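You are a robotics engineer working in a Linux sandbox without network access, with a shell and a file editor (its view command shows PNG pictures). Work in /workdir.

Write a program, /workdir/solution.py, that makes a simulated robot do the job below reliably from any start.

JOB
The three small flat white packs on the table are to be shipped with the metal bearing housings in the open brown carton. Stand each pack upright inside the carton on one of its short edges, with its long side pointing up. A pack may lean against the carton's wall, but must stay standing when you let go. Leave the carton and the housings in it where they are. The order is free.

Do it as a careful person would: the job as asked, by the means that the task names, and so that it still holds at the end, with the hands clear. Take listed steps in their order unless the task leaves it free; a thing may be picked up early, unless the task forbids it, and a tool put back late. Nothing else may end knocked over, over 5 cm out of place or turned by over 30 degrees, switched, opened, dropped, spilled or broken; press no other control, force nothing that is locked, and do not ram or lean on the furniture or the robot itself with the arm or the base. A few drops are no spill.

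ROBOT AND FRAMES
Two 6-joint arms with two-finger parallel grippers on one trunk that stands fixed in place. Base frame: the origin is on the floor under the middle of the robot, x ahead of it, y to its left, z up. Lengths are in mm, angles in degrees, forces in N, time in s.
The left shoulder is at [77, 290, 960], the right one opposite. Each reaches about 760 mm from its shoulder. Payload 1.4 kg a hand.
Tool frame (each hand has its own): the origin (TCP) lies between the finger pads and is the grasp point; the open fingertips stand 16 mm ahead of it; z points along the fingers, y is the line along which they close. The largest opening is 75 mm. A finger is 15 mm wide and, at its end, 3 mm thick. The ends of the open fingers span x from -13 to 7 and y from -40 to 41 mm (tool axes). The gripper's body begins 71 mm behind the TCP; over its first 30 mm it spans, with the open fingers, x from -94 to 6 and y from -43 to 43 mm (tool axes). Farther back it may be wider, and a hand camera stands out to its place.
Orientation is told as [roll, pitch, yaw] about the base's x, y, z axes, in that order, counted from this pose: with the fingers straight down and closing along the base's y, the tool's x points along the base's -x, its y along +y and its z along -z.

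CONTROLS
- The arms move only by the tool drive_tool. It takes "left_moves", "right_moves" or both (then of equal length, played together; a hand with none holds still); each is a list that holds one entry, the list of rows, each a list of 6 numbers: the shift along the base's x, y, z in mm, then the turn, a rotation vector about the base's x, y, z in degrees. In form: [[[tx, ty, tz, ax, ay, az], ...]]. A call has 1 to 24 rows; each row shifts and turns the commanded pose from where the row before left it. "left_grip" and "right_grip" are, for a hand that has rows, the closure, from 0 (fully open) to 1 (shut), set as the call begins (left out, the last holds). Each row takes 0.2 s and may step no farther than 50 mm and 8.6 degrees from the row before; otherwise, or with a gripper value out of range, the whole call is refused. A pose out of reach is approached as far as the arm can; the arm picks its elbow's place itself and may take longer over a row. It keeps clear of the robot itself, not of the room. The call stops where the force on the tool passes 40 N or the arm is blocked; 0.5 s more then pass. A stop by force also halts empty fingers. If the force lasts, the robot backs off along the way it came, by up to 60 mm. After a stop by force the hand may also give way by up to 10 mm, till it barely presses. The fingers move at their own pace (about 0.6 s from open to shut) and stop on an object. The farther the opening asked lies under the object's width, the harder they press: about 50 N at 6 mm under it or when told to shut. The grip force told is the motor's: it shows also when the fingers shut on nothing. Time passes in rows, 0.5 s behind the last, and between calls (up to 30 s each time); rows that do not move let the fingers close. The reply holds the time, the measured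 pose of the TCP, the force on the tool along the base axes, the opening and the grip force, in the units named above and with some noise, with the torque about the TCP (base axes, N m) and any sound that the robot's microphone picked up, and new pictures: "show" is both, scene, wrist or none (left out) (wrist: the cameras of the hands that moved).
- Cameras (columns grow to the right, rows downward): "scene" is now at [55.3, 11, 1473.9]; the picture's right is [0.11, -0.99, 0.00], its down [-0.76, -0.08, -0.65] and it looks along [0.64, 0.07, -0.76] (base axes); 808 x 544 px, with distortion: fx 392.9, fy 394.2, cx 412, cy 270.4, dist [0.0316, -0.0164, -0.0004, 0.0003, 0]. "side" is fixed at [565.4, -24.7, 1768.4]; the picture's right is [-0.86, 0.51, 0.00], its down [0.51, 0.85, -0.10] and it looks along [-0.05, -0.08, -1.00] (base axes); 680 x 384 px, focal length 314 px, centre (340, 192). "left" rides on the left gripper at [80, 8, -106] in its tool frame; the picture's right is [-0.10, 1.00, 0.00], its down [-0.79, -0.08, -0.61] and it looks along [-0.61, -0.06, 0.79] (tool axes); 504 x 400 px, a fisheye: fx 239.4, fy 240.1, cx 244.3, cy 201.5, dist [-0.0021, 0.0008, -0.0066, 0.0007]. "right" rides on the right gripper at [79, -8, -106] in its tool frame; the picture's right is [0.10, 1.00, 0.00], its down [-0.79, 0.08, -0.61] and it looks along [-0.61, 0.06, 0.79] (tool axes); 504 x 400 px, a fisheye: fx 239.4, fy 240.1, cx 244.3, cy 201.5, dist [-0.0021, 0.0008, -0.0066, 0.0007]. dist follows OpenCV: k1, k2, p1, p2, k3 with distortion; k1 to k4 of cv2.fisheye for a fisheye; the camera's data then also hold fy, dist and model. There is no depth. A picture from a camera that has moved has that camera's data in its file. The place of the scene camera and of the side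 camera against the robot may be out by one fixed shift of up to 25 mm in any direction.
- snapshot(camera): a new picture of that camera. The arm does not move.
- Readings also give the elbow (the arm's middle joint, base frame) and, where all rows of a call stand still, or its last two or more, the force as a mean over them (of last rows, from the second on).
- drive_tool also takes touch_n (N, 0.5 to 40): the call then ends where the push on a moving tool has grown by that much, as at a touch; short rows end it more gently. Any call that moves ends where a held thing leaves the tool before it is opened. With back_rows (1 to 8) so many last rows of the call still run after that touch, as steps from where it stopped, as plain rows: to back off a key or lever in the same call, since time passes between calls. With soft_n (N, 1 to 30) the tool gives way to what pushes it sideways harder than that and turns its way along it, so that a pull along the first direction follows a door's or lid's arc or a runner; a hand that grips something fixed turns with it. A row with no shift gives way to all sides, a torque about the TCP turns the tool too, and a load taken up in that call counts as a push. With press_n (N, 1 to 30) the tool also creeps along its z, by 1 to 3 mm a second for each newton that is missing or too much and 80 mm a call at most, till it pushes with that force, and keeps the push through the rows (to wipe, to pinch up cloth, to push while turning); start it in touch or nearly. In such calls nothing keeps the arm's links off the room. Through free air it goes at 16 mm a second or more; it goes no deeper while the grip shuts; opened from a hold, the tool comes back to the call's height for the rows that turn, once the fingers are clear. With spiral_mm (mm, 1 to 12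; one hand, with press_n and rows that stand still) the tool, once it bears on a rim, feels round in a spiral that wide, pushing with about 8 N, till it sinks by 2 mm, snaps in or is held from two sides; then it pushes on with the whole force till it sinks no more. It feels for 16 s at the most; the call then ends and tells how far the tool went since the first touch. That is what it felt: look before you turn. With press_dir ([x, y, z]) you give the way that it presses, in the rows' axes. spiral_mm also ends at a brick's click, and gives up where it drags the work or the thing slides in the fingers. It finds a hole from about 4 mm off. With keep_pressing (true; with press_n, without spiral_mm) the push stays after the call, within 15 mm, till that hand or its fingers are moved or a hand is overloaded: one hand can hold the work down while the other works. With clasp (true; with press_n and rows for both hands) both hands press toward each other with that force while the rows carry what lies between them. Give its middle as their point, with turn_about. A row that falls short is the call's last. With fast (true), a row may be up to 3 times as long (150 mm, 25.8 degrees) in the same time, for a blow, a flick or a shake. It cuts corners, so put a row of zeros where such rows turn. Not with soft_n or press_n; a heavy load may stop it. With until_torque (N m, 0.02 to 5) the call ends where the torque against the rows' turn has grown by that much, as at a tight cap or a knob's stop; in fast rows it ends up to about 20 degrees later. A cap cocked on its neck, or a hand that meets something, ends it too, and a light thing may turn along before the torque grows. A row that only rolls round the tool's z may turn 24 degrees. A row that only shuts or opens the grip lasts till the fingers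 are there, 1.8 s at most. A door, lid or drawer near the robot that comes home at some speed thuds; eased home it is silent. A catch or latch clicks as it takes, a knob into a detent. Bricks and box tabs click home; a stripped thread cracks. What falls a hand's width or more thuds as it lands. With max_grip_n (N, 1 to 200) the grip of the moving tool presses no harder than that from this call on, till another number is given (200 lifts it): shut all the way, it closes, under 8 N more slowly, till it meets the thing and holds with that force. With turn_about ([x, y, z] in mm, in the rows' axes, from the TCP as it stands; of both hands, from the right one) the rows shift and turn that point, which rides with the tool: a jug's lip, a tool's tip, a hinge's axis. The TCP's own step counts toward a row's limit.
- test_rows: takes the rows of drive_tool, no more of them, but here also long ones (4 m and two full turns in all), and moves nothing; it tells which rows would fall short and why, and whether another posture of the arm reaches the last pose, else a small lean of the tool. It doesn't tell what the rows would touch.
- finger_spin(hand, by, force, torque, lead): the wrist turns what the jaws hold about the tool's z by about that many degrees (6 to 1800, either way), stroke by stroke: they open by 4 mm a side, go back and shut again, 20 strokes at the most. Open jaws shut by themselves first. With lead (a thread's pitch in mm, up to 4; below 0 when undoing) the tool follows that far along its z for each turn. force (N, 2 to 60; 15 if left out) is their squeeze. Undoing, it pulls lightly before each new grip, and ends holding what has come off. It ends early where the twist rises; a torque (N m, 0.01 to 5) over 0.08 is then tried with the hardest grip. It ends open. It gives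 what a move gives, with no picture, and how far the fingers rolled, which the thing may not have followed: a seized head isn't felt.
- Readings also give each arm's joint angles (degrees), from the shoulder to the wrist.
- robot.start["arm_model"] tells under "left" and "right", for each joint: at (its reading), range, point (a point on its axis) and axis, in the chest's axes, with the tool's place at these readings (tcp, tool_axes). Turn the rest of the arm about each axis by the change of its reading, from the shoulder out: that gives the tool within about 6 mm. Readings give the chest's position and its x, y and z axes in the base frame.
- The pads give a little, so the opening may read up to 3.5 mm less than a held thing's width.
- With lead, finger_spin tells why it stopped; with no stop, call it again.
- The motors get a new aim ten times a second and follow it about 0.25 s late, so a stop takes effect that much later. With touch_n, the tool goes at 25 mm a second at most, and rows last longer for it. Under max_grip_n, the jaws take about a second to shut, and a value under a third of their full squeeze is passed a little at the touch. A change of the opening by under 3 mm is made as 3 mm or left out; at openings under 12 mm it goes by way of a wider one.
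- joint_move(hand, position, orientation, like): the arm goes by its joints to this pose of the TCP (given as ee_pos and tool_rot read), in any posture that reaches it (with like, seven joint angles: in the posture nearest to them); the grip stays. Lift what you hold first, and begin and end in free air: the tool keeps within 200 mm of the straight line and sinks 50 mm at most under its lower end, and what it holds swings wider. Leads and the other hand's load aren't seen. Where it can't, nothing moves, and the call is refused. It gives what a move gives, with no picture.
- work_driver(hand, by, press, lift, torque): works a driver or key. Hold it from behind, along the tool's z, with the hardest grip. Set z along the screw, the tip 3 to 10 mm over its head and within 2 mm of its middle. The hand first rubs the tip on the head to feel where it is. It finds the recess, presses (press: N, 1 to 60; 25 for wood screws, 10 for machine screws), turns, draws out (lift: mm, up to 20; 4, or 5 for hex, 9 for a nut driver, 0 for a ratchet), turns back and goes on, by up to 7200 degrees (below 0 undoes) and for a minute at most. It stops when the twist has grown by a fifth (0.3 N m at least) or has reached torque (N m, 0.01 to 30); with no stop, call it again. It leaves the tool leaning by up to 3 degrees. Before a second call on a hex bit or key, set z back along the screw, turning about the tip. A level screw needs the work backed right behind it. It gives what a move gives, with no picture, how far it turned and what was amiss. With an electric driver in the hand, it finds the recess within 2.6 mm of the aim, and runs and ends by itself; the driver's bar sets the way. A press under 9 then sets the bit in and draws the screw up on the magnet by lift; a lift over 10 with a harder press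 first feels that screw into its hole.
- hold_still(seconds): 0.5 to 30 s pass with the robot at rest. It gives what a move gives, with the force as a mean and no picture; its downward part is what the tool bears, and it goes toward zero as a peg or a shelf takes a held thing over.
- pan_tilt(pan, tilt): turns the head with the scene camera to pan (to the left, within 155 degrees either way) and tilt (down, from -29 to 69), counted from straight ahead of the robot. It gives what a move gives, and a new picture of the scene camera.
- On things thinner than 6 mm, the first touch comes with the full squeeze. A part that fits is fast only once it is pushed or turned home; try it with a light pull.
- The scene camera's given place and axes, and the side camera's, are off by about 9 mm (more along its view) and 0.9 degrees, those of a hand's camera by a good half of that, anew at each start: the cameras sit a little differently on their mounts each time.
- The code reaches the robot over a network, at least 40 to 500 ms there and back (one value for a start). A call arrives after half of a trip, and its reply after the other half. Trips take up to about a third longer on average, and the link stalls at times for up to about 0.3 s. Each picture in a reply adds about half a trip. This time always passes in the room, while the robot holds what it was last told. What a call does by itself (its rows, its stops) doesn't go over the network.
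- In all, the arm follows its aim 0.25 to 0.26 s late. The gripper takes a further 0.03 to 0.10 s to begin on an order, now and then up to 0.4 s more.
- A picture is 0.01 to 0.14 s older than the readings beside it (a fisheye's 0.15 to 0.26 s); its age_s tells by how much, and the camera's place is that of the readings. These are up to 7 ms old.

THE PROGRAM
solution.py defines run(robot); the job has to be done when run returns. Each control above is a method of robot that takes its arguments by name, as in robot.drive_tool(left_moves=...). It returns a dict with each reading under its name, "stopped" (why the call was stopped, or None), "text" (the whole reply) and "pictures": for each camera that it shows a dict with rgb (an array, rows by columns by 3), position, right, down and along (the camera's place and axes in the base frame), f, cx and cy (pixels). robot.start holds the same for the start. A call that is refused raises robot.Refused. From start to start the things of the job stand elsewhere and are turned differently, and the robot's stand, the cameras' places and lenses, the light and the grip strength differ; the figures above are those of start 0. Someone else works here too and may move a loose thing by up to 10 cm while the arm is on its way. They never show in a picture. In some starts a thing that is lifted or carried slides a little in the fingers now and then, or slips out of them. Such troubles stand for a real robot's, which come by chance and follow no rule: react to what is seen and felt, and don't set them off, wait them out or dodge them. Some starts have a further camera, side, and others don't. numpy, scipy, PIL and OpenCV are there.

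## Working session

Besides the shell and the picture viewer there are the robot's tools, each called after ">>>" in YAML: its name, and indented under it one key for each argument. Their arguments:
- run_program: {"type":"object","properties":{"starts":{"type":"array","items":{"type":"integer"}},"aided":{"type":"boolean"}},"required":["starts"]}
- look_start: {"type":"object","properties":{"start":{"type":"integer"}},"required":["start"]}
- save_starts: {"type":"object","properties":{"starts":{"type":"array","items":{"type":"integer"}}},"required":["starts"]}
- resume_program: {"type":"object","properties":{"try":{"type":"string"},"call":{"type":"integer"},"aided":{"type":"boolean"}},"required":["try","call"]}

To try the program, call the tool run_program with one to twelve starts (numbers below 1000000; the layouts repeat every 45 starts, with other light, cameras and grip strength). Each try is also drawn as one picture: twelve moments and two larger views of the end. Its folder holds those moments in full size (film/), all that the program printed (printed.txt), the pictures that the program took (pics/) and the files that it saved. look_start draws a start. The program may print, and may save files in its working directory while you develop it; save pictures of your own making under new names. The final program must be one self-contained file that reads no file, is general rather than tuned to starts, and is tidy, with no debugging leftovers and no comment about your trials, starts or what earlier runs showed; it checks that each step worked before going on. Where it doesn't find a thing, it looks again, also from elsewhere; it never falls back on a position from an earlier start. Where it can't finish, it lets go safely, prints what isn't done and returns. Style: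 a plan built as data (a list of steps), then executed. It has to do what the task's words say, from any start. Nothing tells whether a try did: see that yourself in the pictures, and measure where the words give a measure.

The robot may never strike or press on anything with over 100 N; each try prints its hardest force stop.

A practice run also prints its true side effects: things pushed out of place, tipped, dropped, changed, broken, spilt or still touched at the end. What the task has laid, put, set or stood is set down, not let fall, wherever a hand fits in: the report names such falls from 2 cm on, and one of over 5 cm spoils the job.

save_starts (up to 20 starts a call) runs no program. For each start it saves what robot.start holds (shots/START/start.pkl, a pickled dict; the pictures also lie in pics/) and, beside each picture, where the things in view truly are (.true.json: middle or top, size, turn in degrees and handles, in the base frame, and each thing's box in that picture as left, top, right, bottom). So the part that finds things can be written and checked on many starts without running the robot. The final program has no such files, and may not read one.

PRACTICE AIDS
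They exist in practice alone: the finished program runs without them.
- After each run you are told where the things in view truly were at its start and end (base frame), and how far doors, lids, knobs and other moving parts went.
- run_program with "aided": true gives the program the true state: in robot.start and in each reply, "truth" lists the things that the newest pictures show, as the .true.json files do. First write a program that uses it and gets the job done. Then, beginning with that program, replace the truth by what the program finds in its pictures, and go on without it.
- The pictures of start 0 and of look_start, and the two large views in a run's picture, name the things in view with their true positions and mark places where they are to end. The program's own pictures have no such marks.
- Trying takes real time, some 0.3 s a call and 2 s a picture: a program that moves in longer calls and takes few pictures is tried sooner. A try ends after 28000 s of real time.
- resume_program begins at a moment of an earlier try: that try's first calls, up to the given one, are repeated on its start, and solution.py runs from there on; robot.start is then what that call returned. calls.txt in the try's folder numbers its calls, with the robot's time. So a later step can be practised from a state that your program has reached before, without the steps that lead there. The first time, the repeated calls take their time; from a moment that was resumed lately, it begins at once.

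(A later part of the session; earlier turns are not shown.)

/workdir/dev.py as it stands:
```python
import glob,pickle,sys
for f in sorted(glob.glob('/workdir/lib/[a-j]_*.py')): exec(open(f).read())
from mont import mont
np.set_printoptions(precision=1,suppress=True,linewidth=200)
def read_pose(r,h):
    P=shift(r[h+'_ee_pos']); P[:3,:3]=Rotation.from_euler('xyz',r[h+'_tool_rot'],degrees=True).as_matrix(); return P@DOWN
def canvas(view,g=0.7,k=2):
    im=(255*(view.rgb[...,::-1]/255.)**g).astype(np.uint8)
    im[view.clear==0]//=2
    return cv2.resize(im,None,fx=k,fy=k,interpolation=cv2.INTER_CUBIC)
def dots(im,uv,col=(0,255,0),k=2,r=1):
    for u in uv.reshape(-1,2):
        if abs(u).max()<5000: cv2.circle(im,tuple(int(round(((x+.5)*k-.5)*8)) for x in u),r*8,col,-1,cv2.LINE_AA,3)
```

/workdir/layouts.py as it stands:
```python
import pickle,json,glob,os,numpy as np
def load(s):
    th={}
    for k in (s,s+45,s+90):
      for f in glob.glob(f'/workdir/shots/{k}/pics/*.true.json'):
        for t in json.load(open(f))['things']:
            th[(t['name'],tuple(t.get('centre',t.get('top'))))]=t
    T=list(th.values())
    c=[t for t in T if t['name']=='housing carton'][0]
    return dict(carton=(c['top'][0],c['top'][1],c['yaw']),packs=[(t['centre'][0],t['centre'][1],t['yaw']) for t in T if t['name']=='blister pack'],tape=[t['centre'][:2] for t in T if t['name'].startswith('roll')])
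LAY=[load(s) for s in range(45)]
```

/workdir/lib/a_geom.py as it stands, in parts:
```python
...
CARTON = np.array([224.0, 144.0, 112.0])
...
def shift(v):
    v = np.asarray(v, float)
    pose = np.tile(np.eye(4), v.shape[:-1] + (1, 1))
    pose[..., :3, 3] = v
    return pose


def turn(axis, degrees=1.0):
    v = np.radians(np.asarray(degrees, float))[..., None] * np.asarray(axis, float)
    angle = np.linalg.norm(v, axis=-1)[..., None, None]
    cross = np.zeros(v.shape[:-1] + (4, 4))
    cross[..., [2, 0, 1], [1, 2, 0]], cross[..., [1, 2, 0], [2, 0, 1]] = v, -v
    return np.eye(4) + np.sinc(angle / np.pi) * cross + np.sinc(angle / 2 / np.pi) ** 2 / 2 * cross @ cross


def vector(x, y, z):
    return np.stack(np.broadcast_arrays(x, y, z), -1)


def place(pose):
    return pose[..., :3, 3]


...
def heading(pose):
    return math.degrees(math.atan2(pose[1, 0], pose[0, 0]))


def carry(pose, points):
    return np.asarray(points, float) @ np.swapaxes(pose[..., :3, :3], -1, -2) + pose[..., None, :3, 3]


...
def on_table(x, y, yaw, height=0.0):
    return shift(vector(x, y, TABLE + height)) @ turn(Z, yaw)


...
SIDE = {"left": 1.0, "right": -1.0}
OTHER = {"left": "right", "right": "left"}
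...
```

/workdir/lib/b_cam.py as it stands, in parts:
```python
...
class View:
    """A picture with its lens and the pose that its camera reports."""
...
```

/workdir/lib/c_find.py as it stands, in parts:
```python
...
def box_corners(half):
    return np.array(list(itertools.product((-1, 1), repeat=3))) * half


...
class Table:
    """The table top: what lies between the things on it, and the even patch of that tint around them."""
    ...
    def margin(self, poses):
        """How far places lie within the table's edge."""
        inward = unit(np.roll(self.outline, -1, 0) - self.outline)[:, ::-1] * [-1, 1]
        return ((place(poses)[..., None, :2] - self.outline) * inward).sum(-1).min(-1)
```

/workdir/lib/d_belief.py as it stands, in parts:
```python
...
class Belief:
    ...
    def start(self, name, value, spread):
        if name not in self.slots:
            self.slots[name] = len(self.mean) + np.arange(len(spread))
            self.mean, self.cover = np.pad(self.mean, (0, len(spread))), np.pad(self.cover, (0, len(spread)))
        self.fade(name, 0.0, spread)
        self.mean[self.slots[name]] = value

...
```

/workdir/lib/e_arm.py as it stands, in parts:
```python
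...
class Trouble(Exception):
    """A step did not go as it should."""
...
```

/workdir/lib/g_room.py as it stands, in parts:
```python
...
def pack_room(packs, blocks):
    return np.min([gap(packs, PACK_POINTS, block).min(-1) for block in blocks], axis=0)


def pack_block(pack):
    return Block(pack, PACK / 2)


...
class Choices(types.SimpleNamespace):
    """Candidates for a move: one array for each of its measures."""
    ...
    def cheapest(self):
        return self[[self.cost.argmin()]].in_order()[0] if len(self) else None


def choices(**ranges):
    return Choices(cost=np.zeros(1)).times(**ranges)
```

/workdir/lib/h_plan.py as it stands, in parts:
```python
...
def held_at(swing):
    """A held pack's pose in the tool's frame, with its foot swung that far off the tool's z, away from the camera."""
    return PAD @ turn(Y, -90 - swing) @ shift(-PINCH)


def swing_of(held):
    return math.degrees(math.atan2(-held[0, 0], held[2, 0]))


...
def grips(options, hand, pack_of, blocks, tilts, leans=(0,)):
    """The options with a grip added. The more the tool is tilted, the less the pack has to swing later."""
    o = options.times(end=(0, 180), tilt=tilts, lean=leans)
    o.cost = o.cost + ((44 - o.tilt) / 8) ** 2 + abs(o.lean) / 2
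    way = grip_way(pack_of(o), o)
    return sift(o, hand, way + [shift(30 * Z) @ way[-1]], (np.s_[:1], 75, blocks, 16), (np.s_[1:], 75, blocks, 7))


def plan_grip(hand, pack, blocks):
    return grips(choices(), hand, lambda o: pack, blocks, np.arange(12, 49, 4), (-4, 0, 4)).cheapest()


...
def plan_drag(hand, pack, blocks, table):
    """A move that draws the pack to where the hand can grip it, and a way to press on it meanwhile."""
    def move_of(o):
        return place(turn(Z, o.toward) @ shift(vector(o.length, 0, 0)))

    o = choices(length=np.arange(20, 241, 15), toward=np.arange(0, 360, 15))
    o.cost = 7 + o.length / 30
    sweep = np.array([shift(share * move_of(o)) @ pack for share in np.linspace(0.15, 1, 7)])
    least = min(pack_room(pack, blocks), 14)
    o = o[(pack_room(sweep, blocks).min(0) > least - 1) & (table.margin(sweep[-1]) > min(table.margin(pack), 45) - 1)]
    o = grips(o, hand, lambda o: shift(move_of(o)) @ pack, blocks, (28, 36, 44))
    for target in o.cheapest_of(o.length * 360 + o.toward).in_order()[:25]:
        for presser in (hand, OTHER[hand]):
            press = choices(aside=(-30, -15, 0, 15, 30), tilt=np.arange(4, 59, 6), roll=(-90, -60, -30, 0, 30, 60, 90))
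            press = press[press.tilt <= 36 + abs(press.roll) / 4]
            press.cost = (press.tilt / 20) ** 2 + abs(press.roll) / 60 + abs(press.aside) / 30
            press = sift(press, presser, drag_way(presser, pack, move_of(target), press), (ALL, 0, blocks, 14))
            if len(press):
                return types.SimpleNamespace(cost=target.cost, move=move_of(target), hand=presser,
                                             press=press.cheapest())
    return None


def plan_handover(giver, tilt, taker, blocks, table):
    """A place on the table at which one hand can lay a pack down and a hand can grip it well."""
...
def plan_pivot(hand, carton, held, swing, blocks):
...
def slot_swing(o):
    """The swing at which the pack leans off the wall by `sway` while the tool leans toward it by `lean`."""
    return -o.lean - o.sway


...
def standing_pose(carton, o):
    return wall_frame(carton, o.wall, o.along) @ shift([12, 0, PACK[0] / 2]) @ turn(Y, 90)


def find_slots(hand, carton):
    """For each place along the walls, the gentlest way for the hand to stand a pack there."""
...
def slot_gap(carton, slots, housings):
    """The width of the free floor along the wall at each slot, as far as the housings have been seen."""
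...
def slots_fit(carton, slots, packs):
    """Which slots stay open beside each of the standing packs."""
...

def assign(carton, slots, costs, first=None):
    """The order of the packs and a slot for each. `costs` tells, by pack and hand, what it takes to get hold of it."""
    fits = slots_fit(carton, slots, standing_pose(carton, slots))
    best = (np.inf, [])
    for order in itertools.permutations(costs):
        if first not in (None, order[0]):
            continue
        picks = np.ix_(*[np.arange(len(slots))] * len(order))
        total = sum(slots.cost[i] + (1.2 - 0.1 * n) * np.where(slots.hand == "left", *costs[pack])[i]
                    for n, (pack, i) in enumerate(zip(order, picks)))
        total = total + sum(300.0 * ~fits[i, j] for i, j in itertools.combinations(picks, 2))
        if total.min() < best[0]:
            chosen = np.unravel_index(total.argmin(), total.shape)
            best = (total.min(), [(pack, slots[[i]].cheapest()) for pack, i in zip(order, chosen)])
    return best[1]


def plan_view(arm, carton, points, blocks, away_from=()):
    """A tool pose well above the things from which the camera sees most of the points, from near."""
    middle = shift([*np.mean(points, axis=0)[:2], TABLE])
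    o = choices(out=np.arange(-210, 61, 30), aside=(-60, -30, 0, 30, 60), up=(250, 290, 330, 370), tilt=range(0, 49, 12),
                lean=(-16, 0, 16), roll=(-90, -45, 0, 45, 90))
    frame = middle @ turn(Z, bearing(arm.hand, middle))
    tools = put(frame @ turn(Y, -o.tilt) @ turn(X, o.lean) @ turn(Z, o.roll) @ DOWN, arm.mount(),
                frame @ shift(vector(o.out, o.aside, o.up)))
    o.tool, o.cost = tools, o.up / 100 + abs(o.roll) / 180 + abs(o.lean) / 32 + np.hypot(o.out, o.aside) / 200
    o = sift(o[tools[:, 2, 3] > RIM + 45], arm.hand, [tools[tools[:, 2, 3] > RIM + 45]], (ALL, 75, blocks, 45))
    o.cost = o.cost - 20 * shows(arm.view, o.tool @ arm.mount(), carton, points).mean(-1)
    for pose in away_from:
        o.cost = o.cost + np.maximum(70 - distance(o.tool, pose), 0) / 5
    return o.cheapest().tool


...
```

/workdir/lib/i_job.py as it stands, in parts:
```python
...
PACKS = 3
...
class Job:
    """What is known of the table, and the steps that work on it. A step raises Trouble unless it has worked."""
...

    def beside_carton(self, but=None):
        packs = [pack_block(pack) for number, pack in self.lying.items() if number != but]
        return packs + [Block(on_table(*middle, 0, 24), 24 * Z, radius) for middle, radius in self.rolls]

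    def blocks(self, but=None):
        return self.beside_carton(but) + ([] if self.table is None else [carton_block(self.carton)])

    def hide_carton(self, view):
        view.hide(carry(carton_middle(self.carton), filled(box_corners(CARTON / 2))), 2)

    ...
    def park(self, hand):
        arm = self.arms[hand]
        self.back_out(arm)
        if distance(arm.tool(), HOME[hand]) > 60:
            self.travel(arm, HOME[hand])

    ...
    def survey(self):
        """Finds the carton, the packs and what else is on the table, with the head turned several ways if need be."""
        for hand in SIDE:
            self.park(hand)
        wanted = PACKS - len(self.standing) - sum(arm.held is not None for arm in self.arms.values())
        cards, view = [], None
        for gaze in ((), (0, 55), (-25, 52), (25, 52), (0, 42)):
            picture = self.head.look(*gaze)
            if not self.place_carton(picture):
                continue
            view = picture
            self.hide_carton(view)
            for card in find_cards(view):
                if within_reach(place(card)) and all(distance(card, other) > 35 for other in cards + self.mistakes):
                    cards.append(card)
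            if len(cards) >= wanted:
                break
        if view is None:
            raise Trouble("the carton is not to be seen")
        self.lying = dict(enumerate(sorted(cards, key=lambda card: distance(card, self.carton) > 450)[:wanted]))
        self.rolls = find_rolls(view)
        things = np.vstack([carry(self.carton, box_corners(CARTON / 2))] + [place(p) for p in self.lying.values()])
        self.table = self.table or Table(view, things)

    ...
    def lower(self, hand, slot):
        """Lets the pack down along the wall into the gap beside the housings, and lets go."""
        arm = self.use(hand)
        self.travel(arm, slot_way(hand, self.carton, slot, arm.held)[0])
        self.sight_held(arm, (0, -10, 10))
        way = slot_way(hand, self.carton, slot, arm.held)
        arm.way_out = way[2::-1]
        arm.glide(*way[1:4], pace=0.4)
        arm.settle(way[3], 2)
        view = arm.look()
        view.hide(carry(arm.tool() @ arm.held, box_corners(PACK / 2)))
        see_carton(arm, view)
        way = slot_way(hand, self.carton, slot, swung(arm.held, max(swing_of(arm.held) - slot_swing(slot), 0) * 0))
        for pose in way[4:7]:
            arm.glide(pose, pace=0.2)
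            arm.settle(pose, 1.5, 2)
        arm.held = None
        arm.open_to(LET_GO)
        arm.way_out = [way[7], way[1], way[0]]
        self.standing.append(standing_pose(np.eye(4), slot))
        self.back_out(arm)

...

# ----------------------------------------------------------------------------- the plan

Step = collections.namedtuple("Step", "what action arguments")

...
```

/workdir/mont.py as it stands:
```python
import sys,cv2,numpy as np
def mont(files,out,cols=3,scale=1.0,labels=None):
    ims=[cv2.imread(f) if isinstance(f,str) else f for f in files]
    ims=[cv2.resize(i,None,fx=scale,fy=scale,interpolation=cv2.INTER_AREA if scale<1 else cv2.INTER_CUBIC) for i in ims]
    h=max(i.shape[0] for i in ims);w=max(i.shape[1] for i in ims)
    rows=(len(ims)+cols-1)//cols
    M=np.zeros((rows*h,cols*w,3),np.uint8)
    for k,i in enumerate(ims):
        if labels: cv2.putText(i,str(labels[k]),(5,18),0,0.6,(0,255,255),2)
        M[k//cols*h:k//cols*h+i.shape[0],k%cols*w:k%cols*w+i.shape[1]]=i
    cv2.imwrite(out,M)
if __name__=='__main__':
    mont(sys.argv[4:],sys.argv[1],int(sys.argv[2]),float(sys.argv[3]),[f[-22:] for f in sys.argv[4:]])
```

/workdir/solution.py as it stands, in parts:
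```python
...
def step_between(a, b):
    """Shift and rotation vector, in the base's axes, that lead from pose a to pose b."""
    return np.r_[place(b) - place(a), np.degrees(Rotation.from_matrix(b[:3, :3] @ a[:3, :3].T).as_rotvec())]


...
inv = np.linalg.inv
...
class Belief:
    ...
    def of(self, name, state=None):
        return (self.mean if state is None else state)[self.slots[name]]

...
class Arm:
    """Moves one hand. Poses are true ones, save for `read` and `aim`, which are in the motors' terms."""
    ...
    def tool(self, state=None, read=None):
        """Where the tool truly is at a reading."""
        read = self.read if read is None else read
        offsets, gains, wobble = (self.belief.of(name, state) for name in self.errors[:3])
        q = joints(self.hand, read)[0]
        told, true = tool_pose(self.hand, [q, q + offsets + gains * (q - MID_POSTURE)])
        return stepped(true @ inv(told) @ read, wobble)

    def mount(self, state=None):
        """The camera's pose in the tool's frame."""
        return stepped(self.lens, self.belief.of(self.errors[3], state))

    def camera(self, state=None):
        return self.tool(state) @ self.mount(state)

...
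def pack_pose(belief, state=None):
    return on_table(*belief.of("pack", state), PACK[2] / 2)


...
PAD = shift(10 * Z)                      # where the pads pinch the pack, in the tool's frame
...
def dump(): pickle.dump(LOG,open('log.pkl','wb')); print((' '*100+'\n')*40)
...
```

```bash
cd /workdir && python - <<'EOF'
s=open('/workdir/lib/h_plan.py').read()
old=s[s.index('def assign('):s.index('def plan_view(')]
new='''def assign(carton, slots, orders):
    """The best of the orders, with a slot for each of its packs.

    An order lists, for each pack, what it costs either hand to get hold of it."""
    fits = slots_fit(carton, slots, standing_pose(carton, slots))
    best = (np.inf, None, [])
    for name, costs in orders.items():
        picks = np.ix_(*[np.arange(len(slots))] * len(costs))
        total = sum((slots.cost + (1.2 - 0.1 * n) * np.where(slots.hand == "left", *cost))[i]
                    for n, (cost, i) in enumerate(zip(costs, picks)))
        total = total + sum(300.0 * ~fits[i, j] for i, j in itertools.combinations(picks, 2))
        if total.size and total.min() < best[0]:
            best = (total.min(), name, [slots[[i]].cheapest() for i in np.unravel_index(total.argmin(), total.shape)])
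    return best[1:]


'''
open('/workdir/lib/h_plan.py','w').write(s.replace(old,new))
s=open('/workdir/lib/i_job.py').read()
i=s.index('\n\n# ----------------------------------------------------------------------------- the plan')
s=s[:i]
s=s.replace('''    def beside_carton(self, but=None):
        packs = [pack_block(pack) for number, pack in self.lying.items() if number != but]''','''    def beside_carton(self, *but):
        packs = [pack_block(pack) for number, pack in self.lying.items() if number not in but]''')
s=s.replace('''    def blocks(self, but=None):
        return self.beside_carton(but)''','''    def blocks(self, *but):
        return self.beside_carton(*but)''')
s=s.replace("max(swing_of(arm.held) - slot_swing(slot), 0) * 0","min(swing_of(arm.held) - slot_swing(slot), 0)")
open('/workdir/lib/i_job.py','w').write(s)
EOF
cat > lib/j_run.py <<'EOF'


# ----------------------------------------------------------------------------- the plan

Step = collections.namedtuple("Step", "what action arguments")
HANDOVER, NO_WAY = 22.0, 100.0           # costs
IN_HAND = PACKS                          # the number of a pack that is held while the plan is made


def grip_step(job, hand, number):
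    return Step(f"grip the pack with the {hand} hand", job.grip, (hand, number))


def handover_steps(job, giver, taker, number):
    return [Step(f"lay the pack down for the {taker} hand", job.hand_over, (giver, taker, number)),
            grip_step(job, taker, number)]


def routes(job, number, gone):
    """For each hand, what it costs to get a pack well into it once the packs `gone` are away, and the steps."""
    found = {}
    for hand, arm in job.arms.items():
        if number == IN_HAND:
            found[hand] = (NO_WAY if arm.held is None else 0.0, [])
            if arm.held is not None and not plan_pivot(hand, job.carton, arm.held, -20, job.beside_carton()):
                found[hand] = (HANDOVER, handover_steps(job, hand, hand, number)) if job.can_lay(arm) else (0.0, [])
            continue
        pack, blocks = job.lying[number], job.blocks(number, *gone)
        grip = plan_grip(hand, pack, blocks)
        found[hand] = (grip.cost if grip else NO_WAY, [grip_step(job, hand, number)])
        drag = found[hand][0] > 9 and plan_drag(hand, pack, blocks, job.table)
        if drag and drag.cost < found[hand][0]:
            found[hand] = (drag.cost, [Step("draw the pack nearer", job.drag, (hand, number))] + found[hand][1])
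    for hand, other in OTHER.items():
        cost, steps = found[other]
        if cost + HANDOVER < found[hand][0] and (number != IN_HAND or job.can_lay(job.arms[other])):
            found[hand] = (cost + HANDOVER, steps + handover_steps(job, other, hand, number))
    return found


def open_slots(job):
    """The places at which either hand can still stand a pack; tight ones cost more."""
    carton = job.carton
    left, right = (vars(find_slots(hand, carton)) for hand in SIDE)
    slots = Choices(**{name: np.concatenate([left[name], right[name]]) for name in left})
    slots.cost = slots.cost + (20 - slot_gap(carton, slots, job.housings)) ** 2 + 2 * (slots.wall % 2 == 0)
    for wall, along in job.bad_slots:
        slots.cost = slots.cost + 30 * ((slots.wall == wall) & (abs(slots.along - along) < 40))
    return slots[slots_fit(carton, slots, [carton @ pack for pack in job.standing]).all(0)]


def plan_packs(job):
    """The steps that stand the packs which are left, in the order and at the places that are easiest."""
    route = functools.cache(lambda number, gone: routes(job, number, gone))
    first = (IN_HAND,) * job.holding()
    orders = {order: [route(number, frozenset(order[:n])) for n, number in enumerate(order)]
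              for order in (first + rest for rest in itertools.permutations(job.lying))}
    order, slots = assign(job.carton, open_slots(job),
                          {order: [[way[hand][0] for hand in SIDE] for way in ways] for order, ways in orders.items()})
    if not order:
        raise Trouble("there is no place left in the carton that a hand can reach")
    plan = []
    for way, slot in zip(orders[order], slots):
        hand = str(slot.hand)
        plan += way[hand][1] + [Step("turn the pack upright", job.pivot, (hand, slot_swing(slot))),
                                Step("stand the pack in the carton", job.lower, (hand, slot)),
                                Step("check that the pack stands", job.check, (hand,))]
    return plan


def execute(plan):
    for step in plan:
        print(step.what)
        step.action(*step.arguments)


def run(robot):
    job = Job(robot)
    execute([Step("survey the table", job.survey, ())] + [Step("orient", job.orient, (hand,)) for hand in SIDE])
    for _ in range(4):
        try:
            execute([Step("survey the table", job.survey, ())])
            if not job.lying and not job.holding():
                break
            execute(plan_packs(job))
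        except Trouble as trouble:
            print("trouble:", trouble)
    for hand in SIDE:
        job.park(hand)
EOF
python - <<'EOF'
s=open('/workdir/lib/i_job.py').read()
s=s.replace('''    def hide_carton(self''','''    def holding(self):
        return sum(arm.held is not None for arm in self.arms.values())

    @staticmethod
    def can_lay(arm):
        return arm.held is not None and swing_of(arm.held) > 15

    def hide_carton(self''')
s=s.replace("- sum(arm.held is not None for arm in self.arms.values())\n        cards","- self.holding()\n        cards")
open('/workdir/lib/i_job.py','w').write(s)
EOF
cat > t15.py <<'EOF'
from dev import *
from layouts import LAY
import time
def job(k):
    l=LAY[k]; st=pickle.load(open(f'shots/{k}/start.pkl','rb')); j=Job(types.SimpleNamespace(start=st))
    j.belief.start('carton',l['carton'],[1,1,1]); j.lying={i:on_table(*p,8) for i,p in enumerate(l['packs'])}; j.rolls=[(t_,50) for t_ in l['tape']]
    v=View(st['pictures']['scene']); j.hide_carton(v)
    j.table=Table(v,np.vstack([carry(j.carton,box_corners(CARTON/2))]+[place(p) for p in j.lying.values()])); return j
if __name__=='__main__':
  for k in map(int,sys.argv[1:]):
    j=job(k); t=time.time(); P=plan_packs(j); s=f'{k} {time.time()-t:.0f}s '
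    for st in P:
        n=st.action.__name__; a=st.arguments
        if n=='drag':
            d=plan_drag(a[0],j.lying[a[1]],j.blocks(a[1]),j.table); s+=f' D{d.hand[0]}{np.linalg.norm(d.move):.0f}'; j.lying[a[1]]=shift(d.move)@j.lying[a[1]]
        if n=='grip':
            g=plan_grip(a[0],j.lying[a[1]],j.blocks(a[1])); s+=f' G{a[0][0]}{g and g.tilt}'; b=90-(g.tilt if g else 44); del j.lying[a[1]]
        if n=='hand_over':
            h=plan_handover(a[0],min(90-b,48),a[1],j.blocks(),j.table); s+=f' H{h and place(h.pack)[:2]}'; j.lying[a[2]]=h.pack if h else on_table(450,0,0,8)
        if n=='pivot':
            pv=plan_pivot(a[0],j.carton,held_at(b),a[1]-2,j.beside_carton()); s+=f' P{pv and round(pv.cost)}'
        if n=='lower': s+=f' L{a[1].cost:.0f} |'
    print(s,flush=True)
EOF
(python t15.py $(seq 0 22) > v/o1.txt 2>&1 &) ; python t15.py $(seq 23 44) > v/o2.txt 2>&1; sleep 10; cat v/o1.txt v/o2.txt | grep -E 'None|H|Error|Trace|line|G.(1|2[04])'
```

```text
4 2s  Gl40 P1 L2 | Gl24 P7 L0 | Dl95 Gl44 P1 L0 |
13 1s  Gr36 P7 L24 | Gl24 P13 L17 | Dl65 Gl44 P3 L21 |
16 2s  Dr20 Gr36 P4 L5 | Dl200 Gl44 H[490.  30.] Gr44 P2 L7 | Dl230 Gl44 H[490.  30.] Gr44 P2 L4 |
22 2s  Gl44 P1 L2 | Gl28 P3 L0 | GrNone P1 L0 |
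23 1s  Gr44 P0 L0 | GrNone P0 L0 | GrNone P0 L2 |
31 1s  Gr48 P2 L8 | Dl140 Gr44 P2 L15 | Dl215 Gl44 H[ 460. -120.] Gr44 P3 L8 |
32 2s  Gr44 P1 L3 | Gl28 P2 L1 | GlNone P0 L1 |
33 2s  Gr44 P1 L1 | Gl32 P1 L3 | GlNone P1 L1 |
38 2s  Gl44 P2 L4 | Gr12 PNone L3 | GrNone P0 L2 |
39 2s  Gr44 P2 L10 | Gl28 P2 L3 | GlNone P0 L1 |
43 2s  Gr44 P1 L1 | Gl44 P0 L0 | Gl16 PNone L1 |
```

```bash
cd /workdir && cat > t16.py <<'EOF'
from t15 import *
for k,n,h in ((22,0,'right'),(22,0,'left'),(23,1,'right'),(23,2,'right'),(32,1,'left'),(33,1,'left'),(38,0,'right'),(38,1,'left'),(39,1,'left'),(43,2,'left')):
    j=job(k); pack=j.lying[n]; blocks=j.blocks(0,1,2); table=j.table
    def move_of(o): return place(turn(Z, o.toward) @ shift(vector(o.length, 0, 0)))
    o = choices(length=np.arange(20, 241, 15), toward=np.arange(0, 360, 15)); o.cost=7+o.length/30
    sweep = np.array([shift(share * move_of(o)) @ pack for share in np.linspace(0.15, 1, 7)])
    least = min(pack_room(pack, blocks), 14)
    a=(pack_room(sweep, blocks).min(0) > least - 1); b=(table.margin(sweep[-1]) > min(table.margin(pack), 45) - 1)
    g0=grips(o[a], h, lambda o: shift(move_of(o)) @ pack, blocks, (28, 36, 44))
    g=grips(o[a&b], h, lambda o: shift(move_of(o)) @ pack, blocks, (28, 36, 44)); c=g.cheapest(); c0=g0.cheapest()
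    print(k,n,h,place(pack),round(heading(pack)),'margin',table.margin(pack).round(),a.sum(),(a&b).sum(),len(g0),len(g),c0 and (c0.length,c0.toward,c0.tilt),c and (c.length,c.toward,c.tilt),plan_drag(h,pack,blocks,table) is not None)
EOF
python t16.py
```

```text
22 0 right [ 351. -129.  758.] -5 margin -0.0 218 5 440 0 (np.int64(20), np.int64(240), np.int64(44)) None False
22 0 left [ 351. -129.  758.] -5 margin -0.0 218 5 282 0 (np.int64(20), np.int64(240), np.int64(44)) None False
23 1 right [ 699. -345.  758.] -135 margin 22.0 317 83 10 0 (np.int64(200), np.int64(90), np.int64(44)) None False
23 2 right [ 540. -195.  758.] 76 margin -0.0 277 70 200 0 (np.int64(125), np.int64(60), np.int64(44)) None False
32 1 left [626. 167. 758.] 94 margin 134.0 218 175 1 0 (np.int64(110), np.int64(120), np.int64(28)) None False
33 1 left [634. 229. 758.] 65 margin -0.0 316 29 65 0 (np.int64(125), np.int64(105), np.int64(44)) None False
38 0 right [ 530. -198.  758.] -49 margin -0.0 267 5 425 0 (np.int64(50), np.int64(195), np.int64(44)) None False
38 1 left [716. 200. 758.] -90 margin -0.0 301 31 20 0 (np.int64(230), np.int64(195), np.int64(36)) None False
39 1 left [674. 203. 758.] 34 margin 172.0 244 221 25 0 (np.int64(200), np.int64(90), np.int64(44)) None False
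43 2 left [448. 241. 758.] -154 margin -0.0 248 52 446 0 (np.int64(35), np.int64(75), np.int64(44)) None False
```

```bash
cd /workdir && python - <<'EOF'
s=open('/workdir/lib/h_plan.py').read()
s=s.replace("blocks, np.arange(12, 49, 4), (-4, 0, 4))","blocks, np.arange(0, 49, 4), (-4, 0, 4))")
s=s.replace("o = grips(o, hand, lambda o: shift(move_of(o)) @ pack, blocks, (28, 36, 44))","o = grips(o, hand, lambda o: shift(move_of(o)) @ pack, blocks, (8, 18, 28, 36, 44))")
open('/workdir/lib/h_plan.py','w').write(s)
EOF
cat > exp/k2.py <<'EOF'


import pickle,sys,traceback,builtins
np.set_printoptions(precision=1,suppress=True,linewidth=200)
LOG=[]; OUT=[]; JOB=[]; SHORT=[]
def print(*a,**k): OUT.append(' '.join(str(x) for x in a))
class Spy:
    def __init__(s,robot): s.r=robot; s.start=robot.start; s.shot=None; s.t=0; s.n=0; s.truth={}
    def __getattr__(s,n):
        f=getattr(s.r,n)
        if n=='Refused': return f
        def g(**k):
            r=f(**k); s.n+=1; s.t=r.get('time_s',s.t)
            if r.get('pictures'): s.shot=r
            if n=='drive_tool':
                tx=r['text']
                odd=[l for l in tx.split('\n') if not l.startswith(('left_','right_','time_s','chest','head pan'))and l.strip()]
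                if odd: print('    TEXT',s.n,' | '.join(odd)[:260])
            return r
        return g
def truth_text(robot,at):
    tr=robot.shot.get('truth') if robot.shot else None
    if not tr: return ''
    for t in tr:
        if t['name']=='open carton': robot.truth['c']=t
    ps=[t for t in tr if t['name']=='blister pack']
    if not ps or 'c' not in robot.truth: return ''
    c=robot.truth['c']; Ct=on_table(*c['centre'][:2],c['yaw']); j=JOB[0]
    if abs((heading(j.carton)-c['yaw']+180)%360-180)>90: Ct=Ct@turn(Z,180)
    p=min(ps,key=lambda t:np.linalg.norm(np.array(t['centre'])-at))
    return f" TRUE(c) {place(inv(Ct)@shift(p['centre']))} yaw {(p['yaw']-heading(Ct)+180)%360-180:.0f} tilt {p['tilt']}"
def wrap(name,after):
    f=globals()[name]
    def g(*a,**k):
        r=f(*a,**k); after(r,*a); return r
    globals()[name]=g
def entry(eye,tag):
    j=JOB[0]; B=j.belief
    e=dict(tag=tag,pic=eye.robot.shot['pictures'][getattr(eye,'hand','scene')],truth=eye.robot.shot.get('truth'),cam=eye.camera(),carton=j.carton if 'carton' in B.slots else None,standing=list(j.standing))
    if hasattr(eye,'hand'): e.update(tool=eye.tool(),opening=eye.opening,mount=eye.mount(),held=eye.held,hand=eye.hand)
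    if LOG and LOG[-1]['pic'] is e['pic']: e['tag']=LOG[-1]['tag']+' '+tag if tag not in LOG[-1]['tag'] else LOG[-1]['tag']; LOG[-1]={**LOG[-1],**e}
    else: LOG.append(e)
    return LOG[-1]
def a_carton(r,eye,view,*a):
    entry(eye,'c'); print(f"  [{len(LOG)-1}] carton {r:.2f} {a} {eye.belief.of('carton')}"+(truth_text(eye.robot,place(eye.tool())) if hasattr(eye,'hand') and (eye.held is not None or JOB[0].standing) else ''))
def a_pack(r,arm,view,*a):
    e=entry(arm,'p'); e['pack']=pack_pose(arm.belief); print(f"  [{len(LOG)-1}] pack {r:.2f} {arm.belief.of('pack')} est(c) {place(inv(JOB[0].carton)@e['pack'])}"+truth_text(arm.robot,place(e['pack'])))
def a_held(r,arm,view,*a):
    entry(arm,'h'); print(f"  [{len(LOG)-1}] held {r[1]:.2f} swing {swing_of(a[0]):.0f}->{swing_of(r[0]):.1f} pinch {place(inv(r[0])@PAD)} est(c) {place(inv(JOB[0].carton)@arm.tool()@r[0])}")
wrap('see_carton',a_carton); wrap('see_pack',a_pack); wrap('see_held',a_held)
wrap('see_fingertips',lambda r,arm:print('  tips',r,arm.belief.of(arm.errors[3])))
wrap('find_housings',lambda r,*a:print('  housings',[tuple(int(v) for v in x) for x in r]))
for nm in ('plan_pivot','plan_handover'): wrap(nm,lambda r,*a,nm=nm:print('  ',nm,r and {k:(round(float(v),1) if np.ndim(v)==0 else place(v)) for k,v in vars(r).items()}))
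_settle=Arm.settle
def settle(s,pose,*a,**k):
    n=s.robot.n; r=_settle(s,pose,*a,**k); fn=sys._getframe(1).f_code.co_name
    if fn!='travel' or r>8: print(f"    {fn} #{s.robot.n} t{s.robot.t} n{s.robot.n-n} off {step_between(pose,s.tool())[:3]} F {s.force} w {s.opening}"+(f" est(c) {place(inv(JOB[0].carton)@s.tool()@s.held)}" if s.held is not None else ''))
    return r
Arm.settle=settle
def execute(plan):
    for step in plan:
        print(f"#{JOB[0].head.robot.n} t{JOB[0].head.robot.t}",step.what,*[({k:(round(float(v),1) if k!='hand' else str(v)) for k,v in vars(a).items()} if hasattr(a,'cost') else a) for a in step.arguments])
        step.action(*step.arguments)
_init=Job.__init__
def init(s,robot): JOB.append(s); _init(s,robot)
Job.__init__=init
_run=run
def run(robot):
    try: _run(Spy(robot))
    except Exception: print(traceback.format_exc()); print('trouble: CRASH')
    finally:
        pickle.dump(LOG,open('log.pkl','wb')); open('log.txt','w').write('\n'.join(OUT)+'\n')
        builtins.print('\n'.join(l[:110] for l in OUT if l.lower().startswith(('trouble','not done','done'))))
EOF
cat > mk.sh <<'EOF'
#!/bin/bash
cd /workdir; if [ "$1" = final ]; then cat lib/[a-j]_*.py > solution.py; else cat lib/[a-j]_*.py exp/k2.py > solution.py; fi; python -c "import ast;ast.parse(open('solution.py').read())"; wc -l solution.py
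EOF
chmod +x mk.sh; ./mk.sh
```

```text
1546 solution.py
```

>>> run_program:
  starts: [17]
  aided: true

```text
start 17: the program ran to its end; ended at 271 s after 185 calls; force stops 0; side effects: housing carton was pushed out of place; picture: runs/016_start17/film.png
truly, at the start (base frame, mm): blister pack middle [437.0, -239.0, 758.0], turned 174.0 degrees; housing carton top [358.0, -24.0, 753.0], turned 17.0 degrees; blister pack middle [479.0, 175.0, 758.0], turned -16.0 degrees; blister pack middle [375.0, 136.0, 758.0], turned 23.0 degrees; bearing in the bearing housing middle [347.0, 1.0, 776.0], slid to 0.0 (shut 0.0, open 7.0); bearing in the bearing housing middle [289.0, -16.0, 776.0], slid to 0.0 (shut 0.0, open 7.0); open carton middle [358.0, -24.0, 806.0], turned 17.0 degrees; bearing in the bearing housing middle [410.0, 24.0, 776.0], slid to 0.0 (shut 0.0, open 7.0); bearing housing middle [347.0, 1.0, 763.0], turned 17.0 degrees; bearing housing middle [289.0, -16.0, 763.0], turned 17.0 degrees; bearing housing middle [410.0, 24.0, 763.0], turned 16.0 degrees; roll of hazard tape middle [273.0, 325.0, 774.0], turned -90.0 degrees; bearing in the bearing housing middle [369.0, -49.0, 776.0], slid to 0.0 (shut 0.0, open 7.0); bearing in the bearing housing middle [299.0, -68.0, 776.0], slid to 0.0 (shut 0.0, open 7.0); bearing housing middle [369.0, -49.0, 763.0], turned 17.0 degrees; bearing in the bearing housing middle [427.0, -33.0, 776.0], slid to 0.0 (shut 0.0, open 7.0)
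truly, at the end (base frame, mm): blister pack middle [425.0, -100.0, 788.0], turned 150.0 degrees; housing carton top [340.0, -95.0, 753.0], turned 42.0 degrees; blister pack middle [290.0, -58.0, 788.0], turned -30.0 degrees; blister pack middle [354.0, -81.0, 786.0], turned -72.0 degrees; roll of hazard tape middle [273.0, 325.0, 774.0], turned -90.0 degrees; bearing in the bearing housing middle [306.0, -160.0, 776.0], slid to 0.0 (shut 0.0, open 7.0); bearing housing middle [306.0, -160.0, 763.0], turned 40.0 degrees; bearing in the bearing housing middle [274.0, -118.0, 776.0], slid to 0.0 (shut 0.0, open 7.0); bearing in the bearing housing middle [371.0, -133.0, 776.0], slid to 0.0 (shut 0.0, open 7.0); bearing housing middle [274.0, -118.0, 763.0], turned 42.0 degrees; bearing housing middle [371.0, -133.0, 763.0], turned 42.0 degrees; open carton middle [340.0, -95.0, 806.0], turned 42.0 degrees; bearing in the bearing housing middle [318.0, -77.0, 776.0], slid to 0.0 (shut 0.0, open 7.0); bearing housing middle [318.0, -77.0, 763.0], turned 43.0 degrees; bearing in the bearing housing middle [405.0, -73.0, 776.0], slid to 0.0 (shut 0.0, open 7.0)
truly, parts that move: bearing in the bearing housing slides from 0 (shut) to 7 (open) mm: 0 at the start, 0 to 0 on the way, 0 at the end
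trouble: the right hand did not get where it should
trouble: the right hand did not get where it should
```

```bash
cd /workdir && cut -c1-210 runs/016_start17/log.txt | head -130; wc -l lib/*.py
```

```text
#0 t0 survey the table
    TEXT 1 left joints allow a turn about the tool's z of: [80.0, -160.0]
  [0] carton 0.82 (14,) [362.3 -41.1  16. ]
#2 t2.5 orient left
    TEXT 4 left joints allow a turn about the tool's z of: [120.0, -120.0]
  [1] carton 0.92 (70,) [358.7 -27.4  16. ]
    TEXT 7 left joints allow a turn about the tool's z of: [110.0, -130.0]
  [2] carton 0.98 (25,) [362.  -28.4  15.9]
    TEXT 9 left joints allow a turn about the tool's z of: [30.0, -210.0]
  [3] carton 0.90 () [361.  -26.7  15.9]
  housings [(-69, -26), (-66, 30), (0, 29), (6, -28), (66, -28), (67, 32)]
#10 t13.8 orient right
    TEXT 11 left joints allow a turn about the tool's z of: [80.0, -160.0]
    TEXT 13 right joints allow a turn about the tool's z of: [120.0, -120.0]
  [4] carton 0.00 (70,) [361.  -26.7  15.9]
    TEXT 16 right joints allow a turn about the tool's z of: [160.0, -70.0]
  [5] carton 0.90 (70,) [357.  -29.   15.6]
    TEXT 19 right joints allow a turn about the tool's z of: [130.0, -110.0]
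  [6] carton 0.97 (25,) [355.4 -31.5  15.5]
    TEXT 21 right joints allow a turn about the tool's z of: [200.0, -40.0]
  [7] carton 0.94 () [357.5 -31.2  15.7]
  housings [(-69, -24), (-65, 31), (-2, 31), (4, -26), (66, -27), (67, 34)]
#22 t34.0 survey the table
    TEXT 23 right joints allow a turn about the tool's z of: [160.0, -90.0]
  [8] carton 0.80 () [357.7 -31.5  15.7]
#24 t39.2 grip the pack with the left hand left 0
    TEXT 25 left joints allow a turn about the tool's z of: [120.0, -120.0]
  [9] pack 1.00 [474.5 164.1 162.7] est(c) [165.5 156.4   8. ] TRUE(c) [173.9 154.9   8. ] yaw -33 tilt 0
    TEXT 27 left joints allow a turn about the tool's z of: [120.0, -120.0]
    TEXT 29 left joints allow a turn about the tool's z of: [120.0, -120.0]
  tips True [-3.5  0.5  7.6 -0.2  0.1  0.2]
    TEXT 31 left joints allow a turn about the tool's z of: [120.0, -120.0]
    grip #31 t51.0 n0 off [-0.1 -0.9 -0.1] F [-3.6  0.2  1.7] w 74.8
  [10] pack 1.00 [478.2 165.7 162.7] est(c) [168.  158.9   8. ] TRUE(c) [173.9 154.9   8. ] yaw -33 tilt 0
    TEXT 33 left joints allow a turn about the tool's z of: [120.0, -120.0]
    grip #33 t52.8 n0 off [-0.8 -1.1  0.2] F [-2.3  1.   1.7] w 74.8
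  [11] pack 1.00 [478.3 165.7 162.8] est(c) [168.3 158.6   8. ] TRUE(c) [173.9 154.9   8. ] yaw -33 tilt 0
    TEXT 35 left joints allow a turn about the tool's z of: [120.0, -120.0]
    TEXT 36 left joints allow a turn about the tool's z of: [120.0, -120.0]
    TEXT 37 left joints allow a turn about the tool's z of: [120.0, -120.0]
    grip #37 t57.1 n2 off [0.7 0.4 0.3] F [ 1.7  0.  -1. ] w 74.8
    TEXT 38 left joints allow a turn about the tool's z of: [120.0, -120.0]
    TEXT 39 left joints allow a turn about the tool's z of: [120.0, -120.0]
#39 t62.7 turn the pack upright left -15
   plan_pivot {'cost': 0.6, 'wall': 3.0, 'along': 0.0, 'tip': 0.0, 'tilt': -8.0, 'extra': 0.0}
    TEXT 40 left joints allow a turn about the tool's z of: [80.0, -160.0]
  [12] held 0.98 swing 50->47.1 pinch [-26.2   0.4   6.1] est(c) [ -0.3 132.7 110.2]
  [12] carton 0.74 () [357.2 -32.8  15.8] TRUE(c) [  3.4 127.6 105. ] yaw -90 tilt 51
    TEXT 42 left joints allow a turn about the tool's z of: [80.0, -150.0]
    pivot #42 t69.8 n0 off [-0.8  0.7 -1.1] F [-1.8  3.2 -1.1] w 49.5 est(c) [ -0.6 102.1  89.7]
    TEXT 43 left joints allow a turn about the tool's z of: [80.0, -160.0]
    TEXT 44 left joints allow a turn about the tool's z of: [80.0, -160.0]
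    TEXT 45 left joints allow a turn about the tool's z of: [80.0, -160.0]
    pivot #45 t74.5 n2 off [-1.8  1.8  1.2] F [ 0.8 -1.4 -1.1] w 49.8 est(c) [ -1.5  80.8 119. ]
    TEXT 46 left joints allow a turn about the tool's z of: [80.0, -160.0]
    TEXT 47 left joints allow a turn about the tool's z of: [80.0, -160.0]
    TEXT 48 left joints allow a turn about the tool's z of: [80.0, -160.0]
    pivot #48 t78.8 n2 off [ 0.5 -0.   1.8] F [ 4.4 -3.  -0.6] w 49.8 est(c) [  0.7  53.1 135.4]
    TEXT 49 left joints allow a turn about the tool's z of: [80.0, -160.0]
  [13] held 0.89 swing -17->-15.4 pinch [-29.9  -0.3   8.3] est(c) [ -0.2 106.6 162.7]
  [13] held 0.90 swing -7->-15.2 pinch [-29.7  -0.3   8.5] est(c) [ -0.2 106.7 162.9]
  [13] held 0.89 swing -27->-15.6 pinch [-30.   -0.3   8. ] est(c) [ -0.2 106.4 162.6]
  [13] carton 0.75 () [357.2 -32.6  15.8] TRUE(c) [ -1.9 103.1 160. ] yaw -100 tilt 89
#50 t80.3 stand the pack in the carton left {'cost': 0.3, 'wall': 3.0, 'along': -12.0, 'tip': 0.0, 'lean': 4.0, 'sway': 11.0, 'drop': 0.0, 'arch': 0.0, 'slope': 0.0, 'inward': 28.0, 'hand': 'left'}
    TEXT 51 left joints allow a turn about the tool's z of: [90.0, -150.0]
  [14] held 0.92 swing -15->-11.6 pinch [-31.7  -0.5   8.5] est(c) [ -9.9  22.8 159.5]
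  [14] held 0.92 swing -5->-11.4 pinch [-31.6  -0.5   8.7] est(c) [ -9.9  22.9 159.6]
  [14] held 0.64 swing -25->-25.2 pinch [-34.   -0.2   5.6] est(c) [-10.1  27.7 160.1]
  [14] carton 0.00 () [357.2 -32.6  15.8] TRUE(c) [-11.9  19.3 156. ] yaw 89 tilt 98
  [14] carton 0.71 (20,) [358.6 -34.1  15.7] TRUE(c) [-11.9  19.3 156. ] yaw 89 tilt 98
    TEXT 53 left joints allow a turn about the tool's z of: [90.0, -150.0]
    TEXT 54 left joints allow a turn about the tool's z of: [90.0, -150.0]
    TEXT 55 left joints allow a turn about the tool's z of: [90.0, -150.0]
    lower #55 t87.6 n2 off [ 0.7 -0.4  0.8] F [-3.1  3.1 -0.8] w 49.5 est(c) [-11.5  52.7  89.4]
  [15] carton 0.75 () [358.5 -34.3  15.7] TRUE(c) [-11.7  50.6  85. ] yaw 89 tilt 98
    TEXT 57 left joints allow a turn about the tool's z of: [90.0, -150.0]
    TEXT 58 left joints allow a turn about the tool's z of: [90.0, -150.0]
    TEXT 59 left joints allow a turn about the tool's z of: [90.0, -150.0]
    lower #59 t91.6 n2 off [-0.6 -1.7  0.6] F [ 0.9 -2.7 -2.3] w 49.5 est(c) [-12.8  58.7  71.2]
    TEXT 60 left joints allow a turn about the tool's z of: [90.0, -150.0]
    lower #60 t93.4 n0 off [ 0.6  0.2 -0.4] F [-0.5  0.5  0.5] w 49.5 est(c) [-11.3  60.4  47.2]
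    TEXT 61 left joints allow a turn about the tool's z of: [90.0, -150.0]
    TEXT 62 left joints allow a turn about the tool's z of: [90.0, -150.0]
    TEXT 63 left joints allow a turn about the tool's z of: [90.0, -150.0]
    lower #63 t97.0 n2 off [-0.4 -1.3  4.6] F [ 1.7 -2.3  5.1] w 49.5 est(c) [-12.8  55.   41.2]
    TEXT 64 left joints allow a turn about the tool's z of: [90.0, -150.0]
    TEXT 65 left joints allow a turn about the tool's z of: [90.0, -150.0]
#65 t101.3 check that the pack stands left
    TEXT 66 left joints allow a turn about the tool's z of: [90.0, -150.0]
    TEXT 68 left joints allow a turn about the tool's z of: [120.0, -120.0]
  [16] carton 0.87 () [358.9 -34.7  15.7] TRUE(c) [-11.7  61.1  38. ] yaw -82 tilt 90
#69 t105.6 grip the pack with the right hand right 1
    TEXT 70 left joints allow a turn about the tool's z of: [80.0, -170.0]
    TEXT 71 right joints allow a turn about the tool's z of: [100.0, -140.0]
  [17] pack 1.00 [ 427.  -252.9  172.6] est(c) [   6.6 -228.6    8. ] TRUE(c) [  12.7 -228.7    8. ] yaw 157 tilt 0
    TEXT 73 right joints allow a turn about the tool's z of: [100.0, -140.0]
    TEXT 75 right joints allow a turn about the tool's z of: [100.0, -140.0]
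  tips True [ 3.  -4.3  3.  -0.2  0.2  0.2]
    TEXT 77 right joints allow a turn about the tool's z of: [100.0, -140.0]
    grip #77 t118.3 n0 off [-1.   0.7  0.1] F [ 0.8 -0.4  1.9] w 74.8
  [18] pack 1.00 [ 426.3 -252.3  172.6] est(c) [   6.9 -228.2    8. ] TRUE(c) [  12.7 -228.7    8. ] yaw 157 tilt 0
    TEXT 79 right joints allow a turn about the tool's z of: [100.0, -140.0]
    grip #79 t120.1 n0 off [ 0.7 -0.1 -0.3] F [-3.3  0.2  2.3] w 74.8
  [19] pack 1.00 [ 426.3 -253.   172.3] est(c) [   6.8 -229.1    8. ] TRUE(c) [  12.7 -228.7    8. ] yaw 157 tilt 0
    TEXT 81 right joints allow a turn about the tool's z of: [100.0, -140.0]
    TEXT 82 right joints allow a turn about the tool's z of: [100.0, -140.0]
    TEXT 83 right joints allow a turn about the tool's z of: [100.0, -140.0]
    TEXT 84 right joints allow a turn about the tool's z of: [100.0, -140.0]
    grip #84 t125.4 n3 off [-1.9 -1.2 -1.4] F [-1.2  1.2 -2.6] w 74.8
    TEXT 85 right joints allow a turn about the tool's z of: [100.0, -140.0]
    TEXT 86 right joints allow a turn about the tool's z of: [100.0, -140.0]
#86 t130.7 turn the pack upright right -11
   plan_pivot {'cost': 0.5, 'wall': 0.0, 'along': 0.0, 'tip': 0.0, 'tilt': -16.0, 'extra': 0.0}
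    TEXT 87 right joints allow a turn about the tool's z of: [80.0, -160.0]
  [20] held 1.00 swing 46->44.4 pinch [-28.   -0.    3.1] est(c) [-163.9   -1.4  116.7]
  [20] carton 0.00 () [358.4 -34.1  15.6] TRUE(c) [-142.3  -42.6  114. ] yaw -173 tilt 60
  [20] carton 0.00 (20,) [358.4 -34.1  15.6] TRUE(c) [-142.3  -42.6  114. ] yaw -173 tilt 60
    TEXT 89 right joints allow a turn about the tool's z of: [90.0, -150.0]
    TEXT 90 right joints allow a turn about the tool's z of: [90.0, -150.0]
    TEXT 91 right joints allow a turn about the tool's z of: [90.0, -160.0]
    pivot #91 t139.7 n2 off [-1.2  1.1  0.1] F [ 0.1  0.  -0.5] w 49.8 est(c) [-137.6    1.4   96.2]
    TEXT 92 right joints allow a turn about the tool's z of: [80.0, -160.0]
    TEXT 93 right joints allow a turn about the tool's z of: [80.0, -160.0]
    TEXT 94 right joints allow a turn about the tool's z of: [80.0, -160.0]
    pivot #94 t144.0 n2 off [-2.4 -1.6  0.2] F [-3.4 -2.5 -2.2] w 49.8 est(c) [-118.6   -1.1  118.2]
    TEXT 95 right joints allow a turn about the tool's z of: [80.0, -160.0]
    TEXT 96 right joints allow a turn about the tool's z of: [80.0, -160.0]
    TEXT 97 right joints allow a turn about the tool's z of: [80.0, -160.0]
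    TEXT 98 right joints allow a turn about the tool's z of: [80.0, -160.0]
    pivot #98 t149.4 n3 off [-4.5 -3.2 -0.8] F [-1.   0.7 -1.8] w 49.8 est(c) [-100.    -2.1  131.2]
  146 lib/a_geom.py
  141 lib/b_cam.py
  179 lib/c_find.py
   54 lib/d_belief.py
  152 lib/e_arm.py
   86 lib/f_see.py
   81 lib/g_room.py
  258 lib/h_plan.py
  287 lib/i_job.py
   89 lib/j_run.py
 1473 total
```

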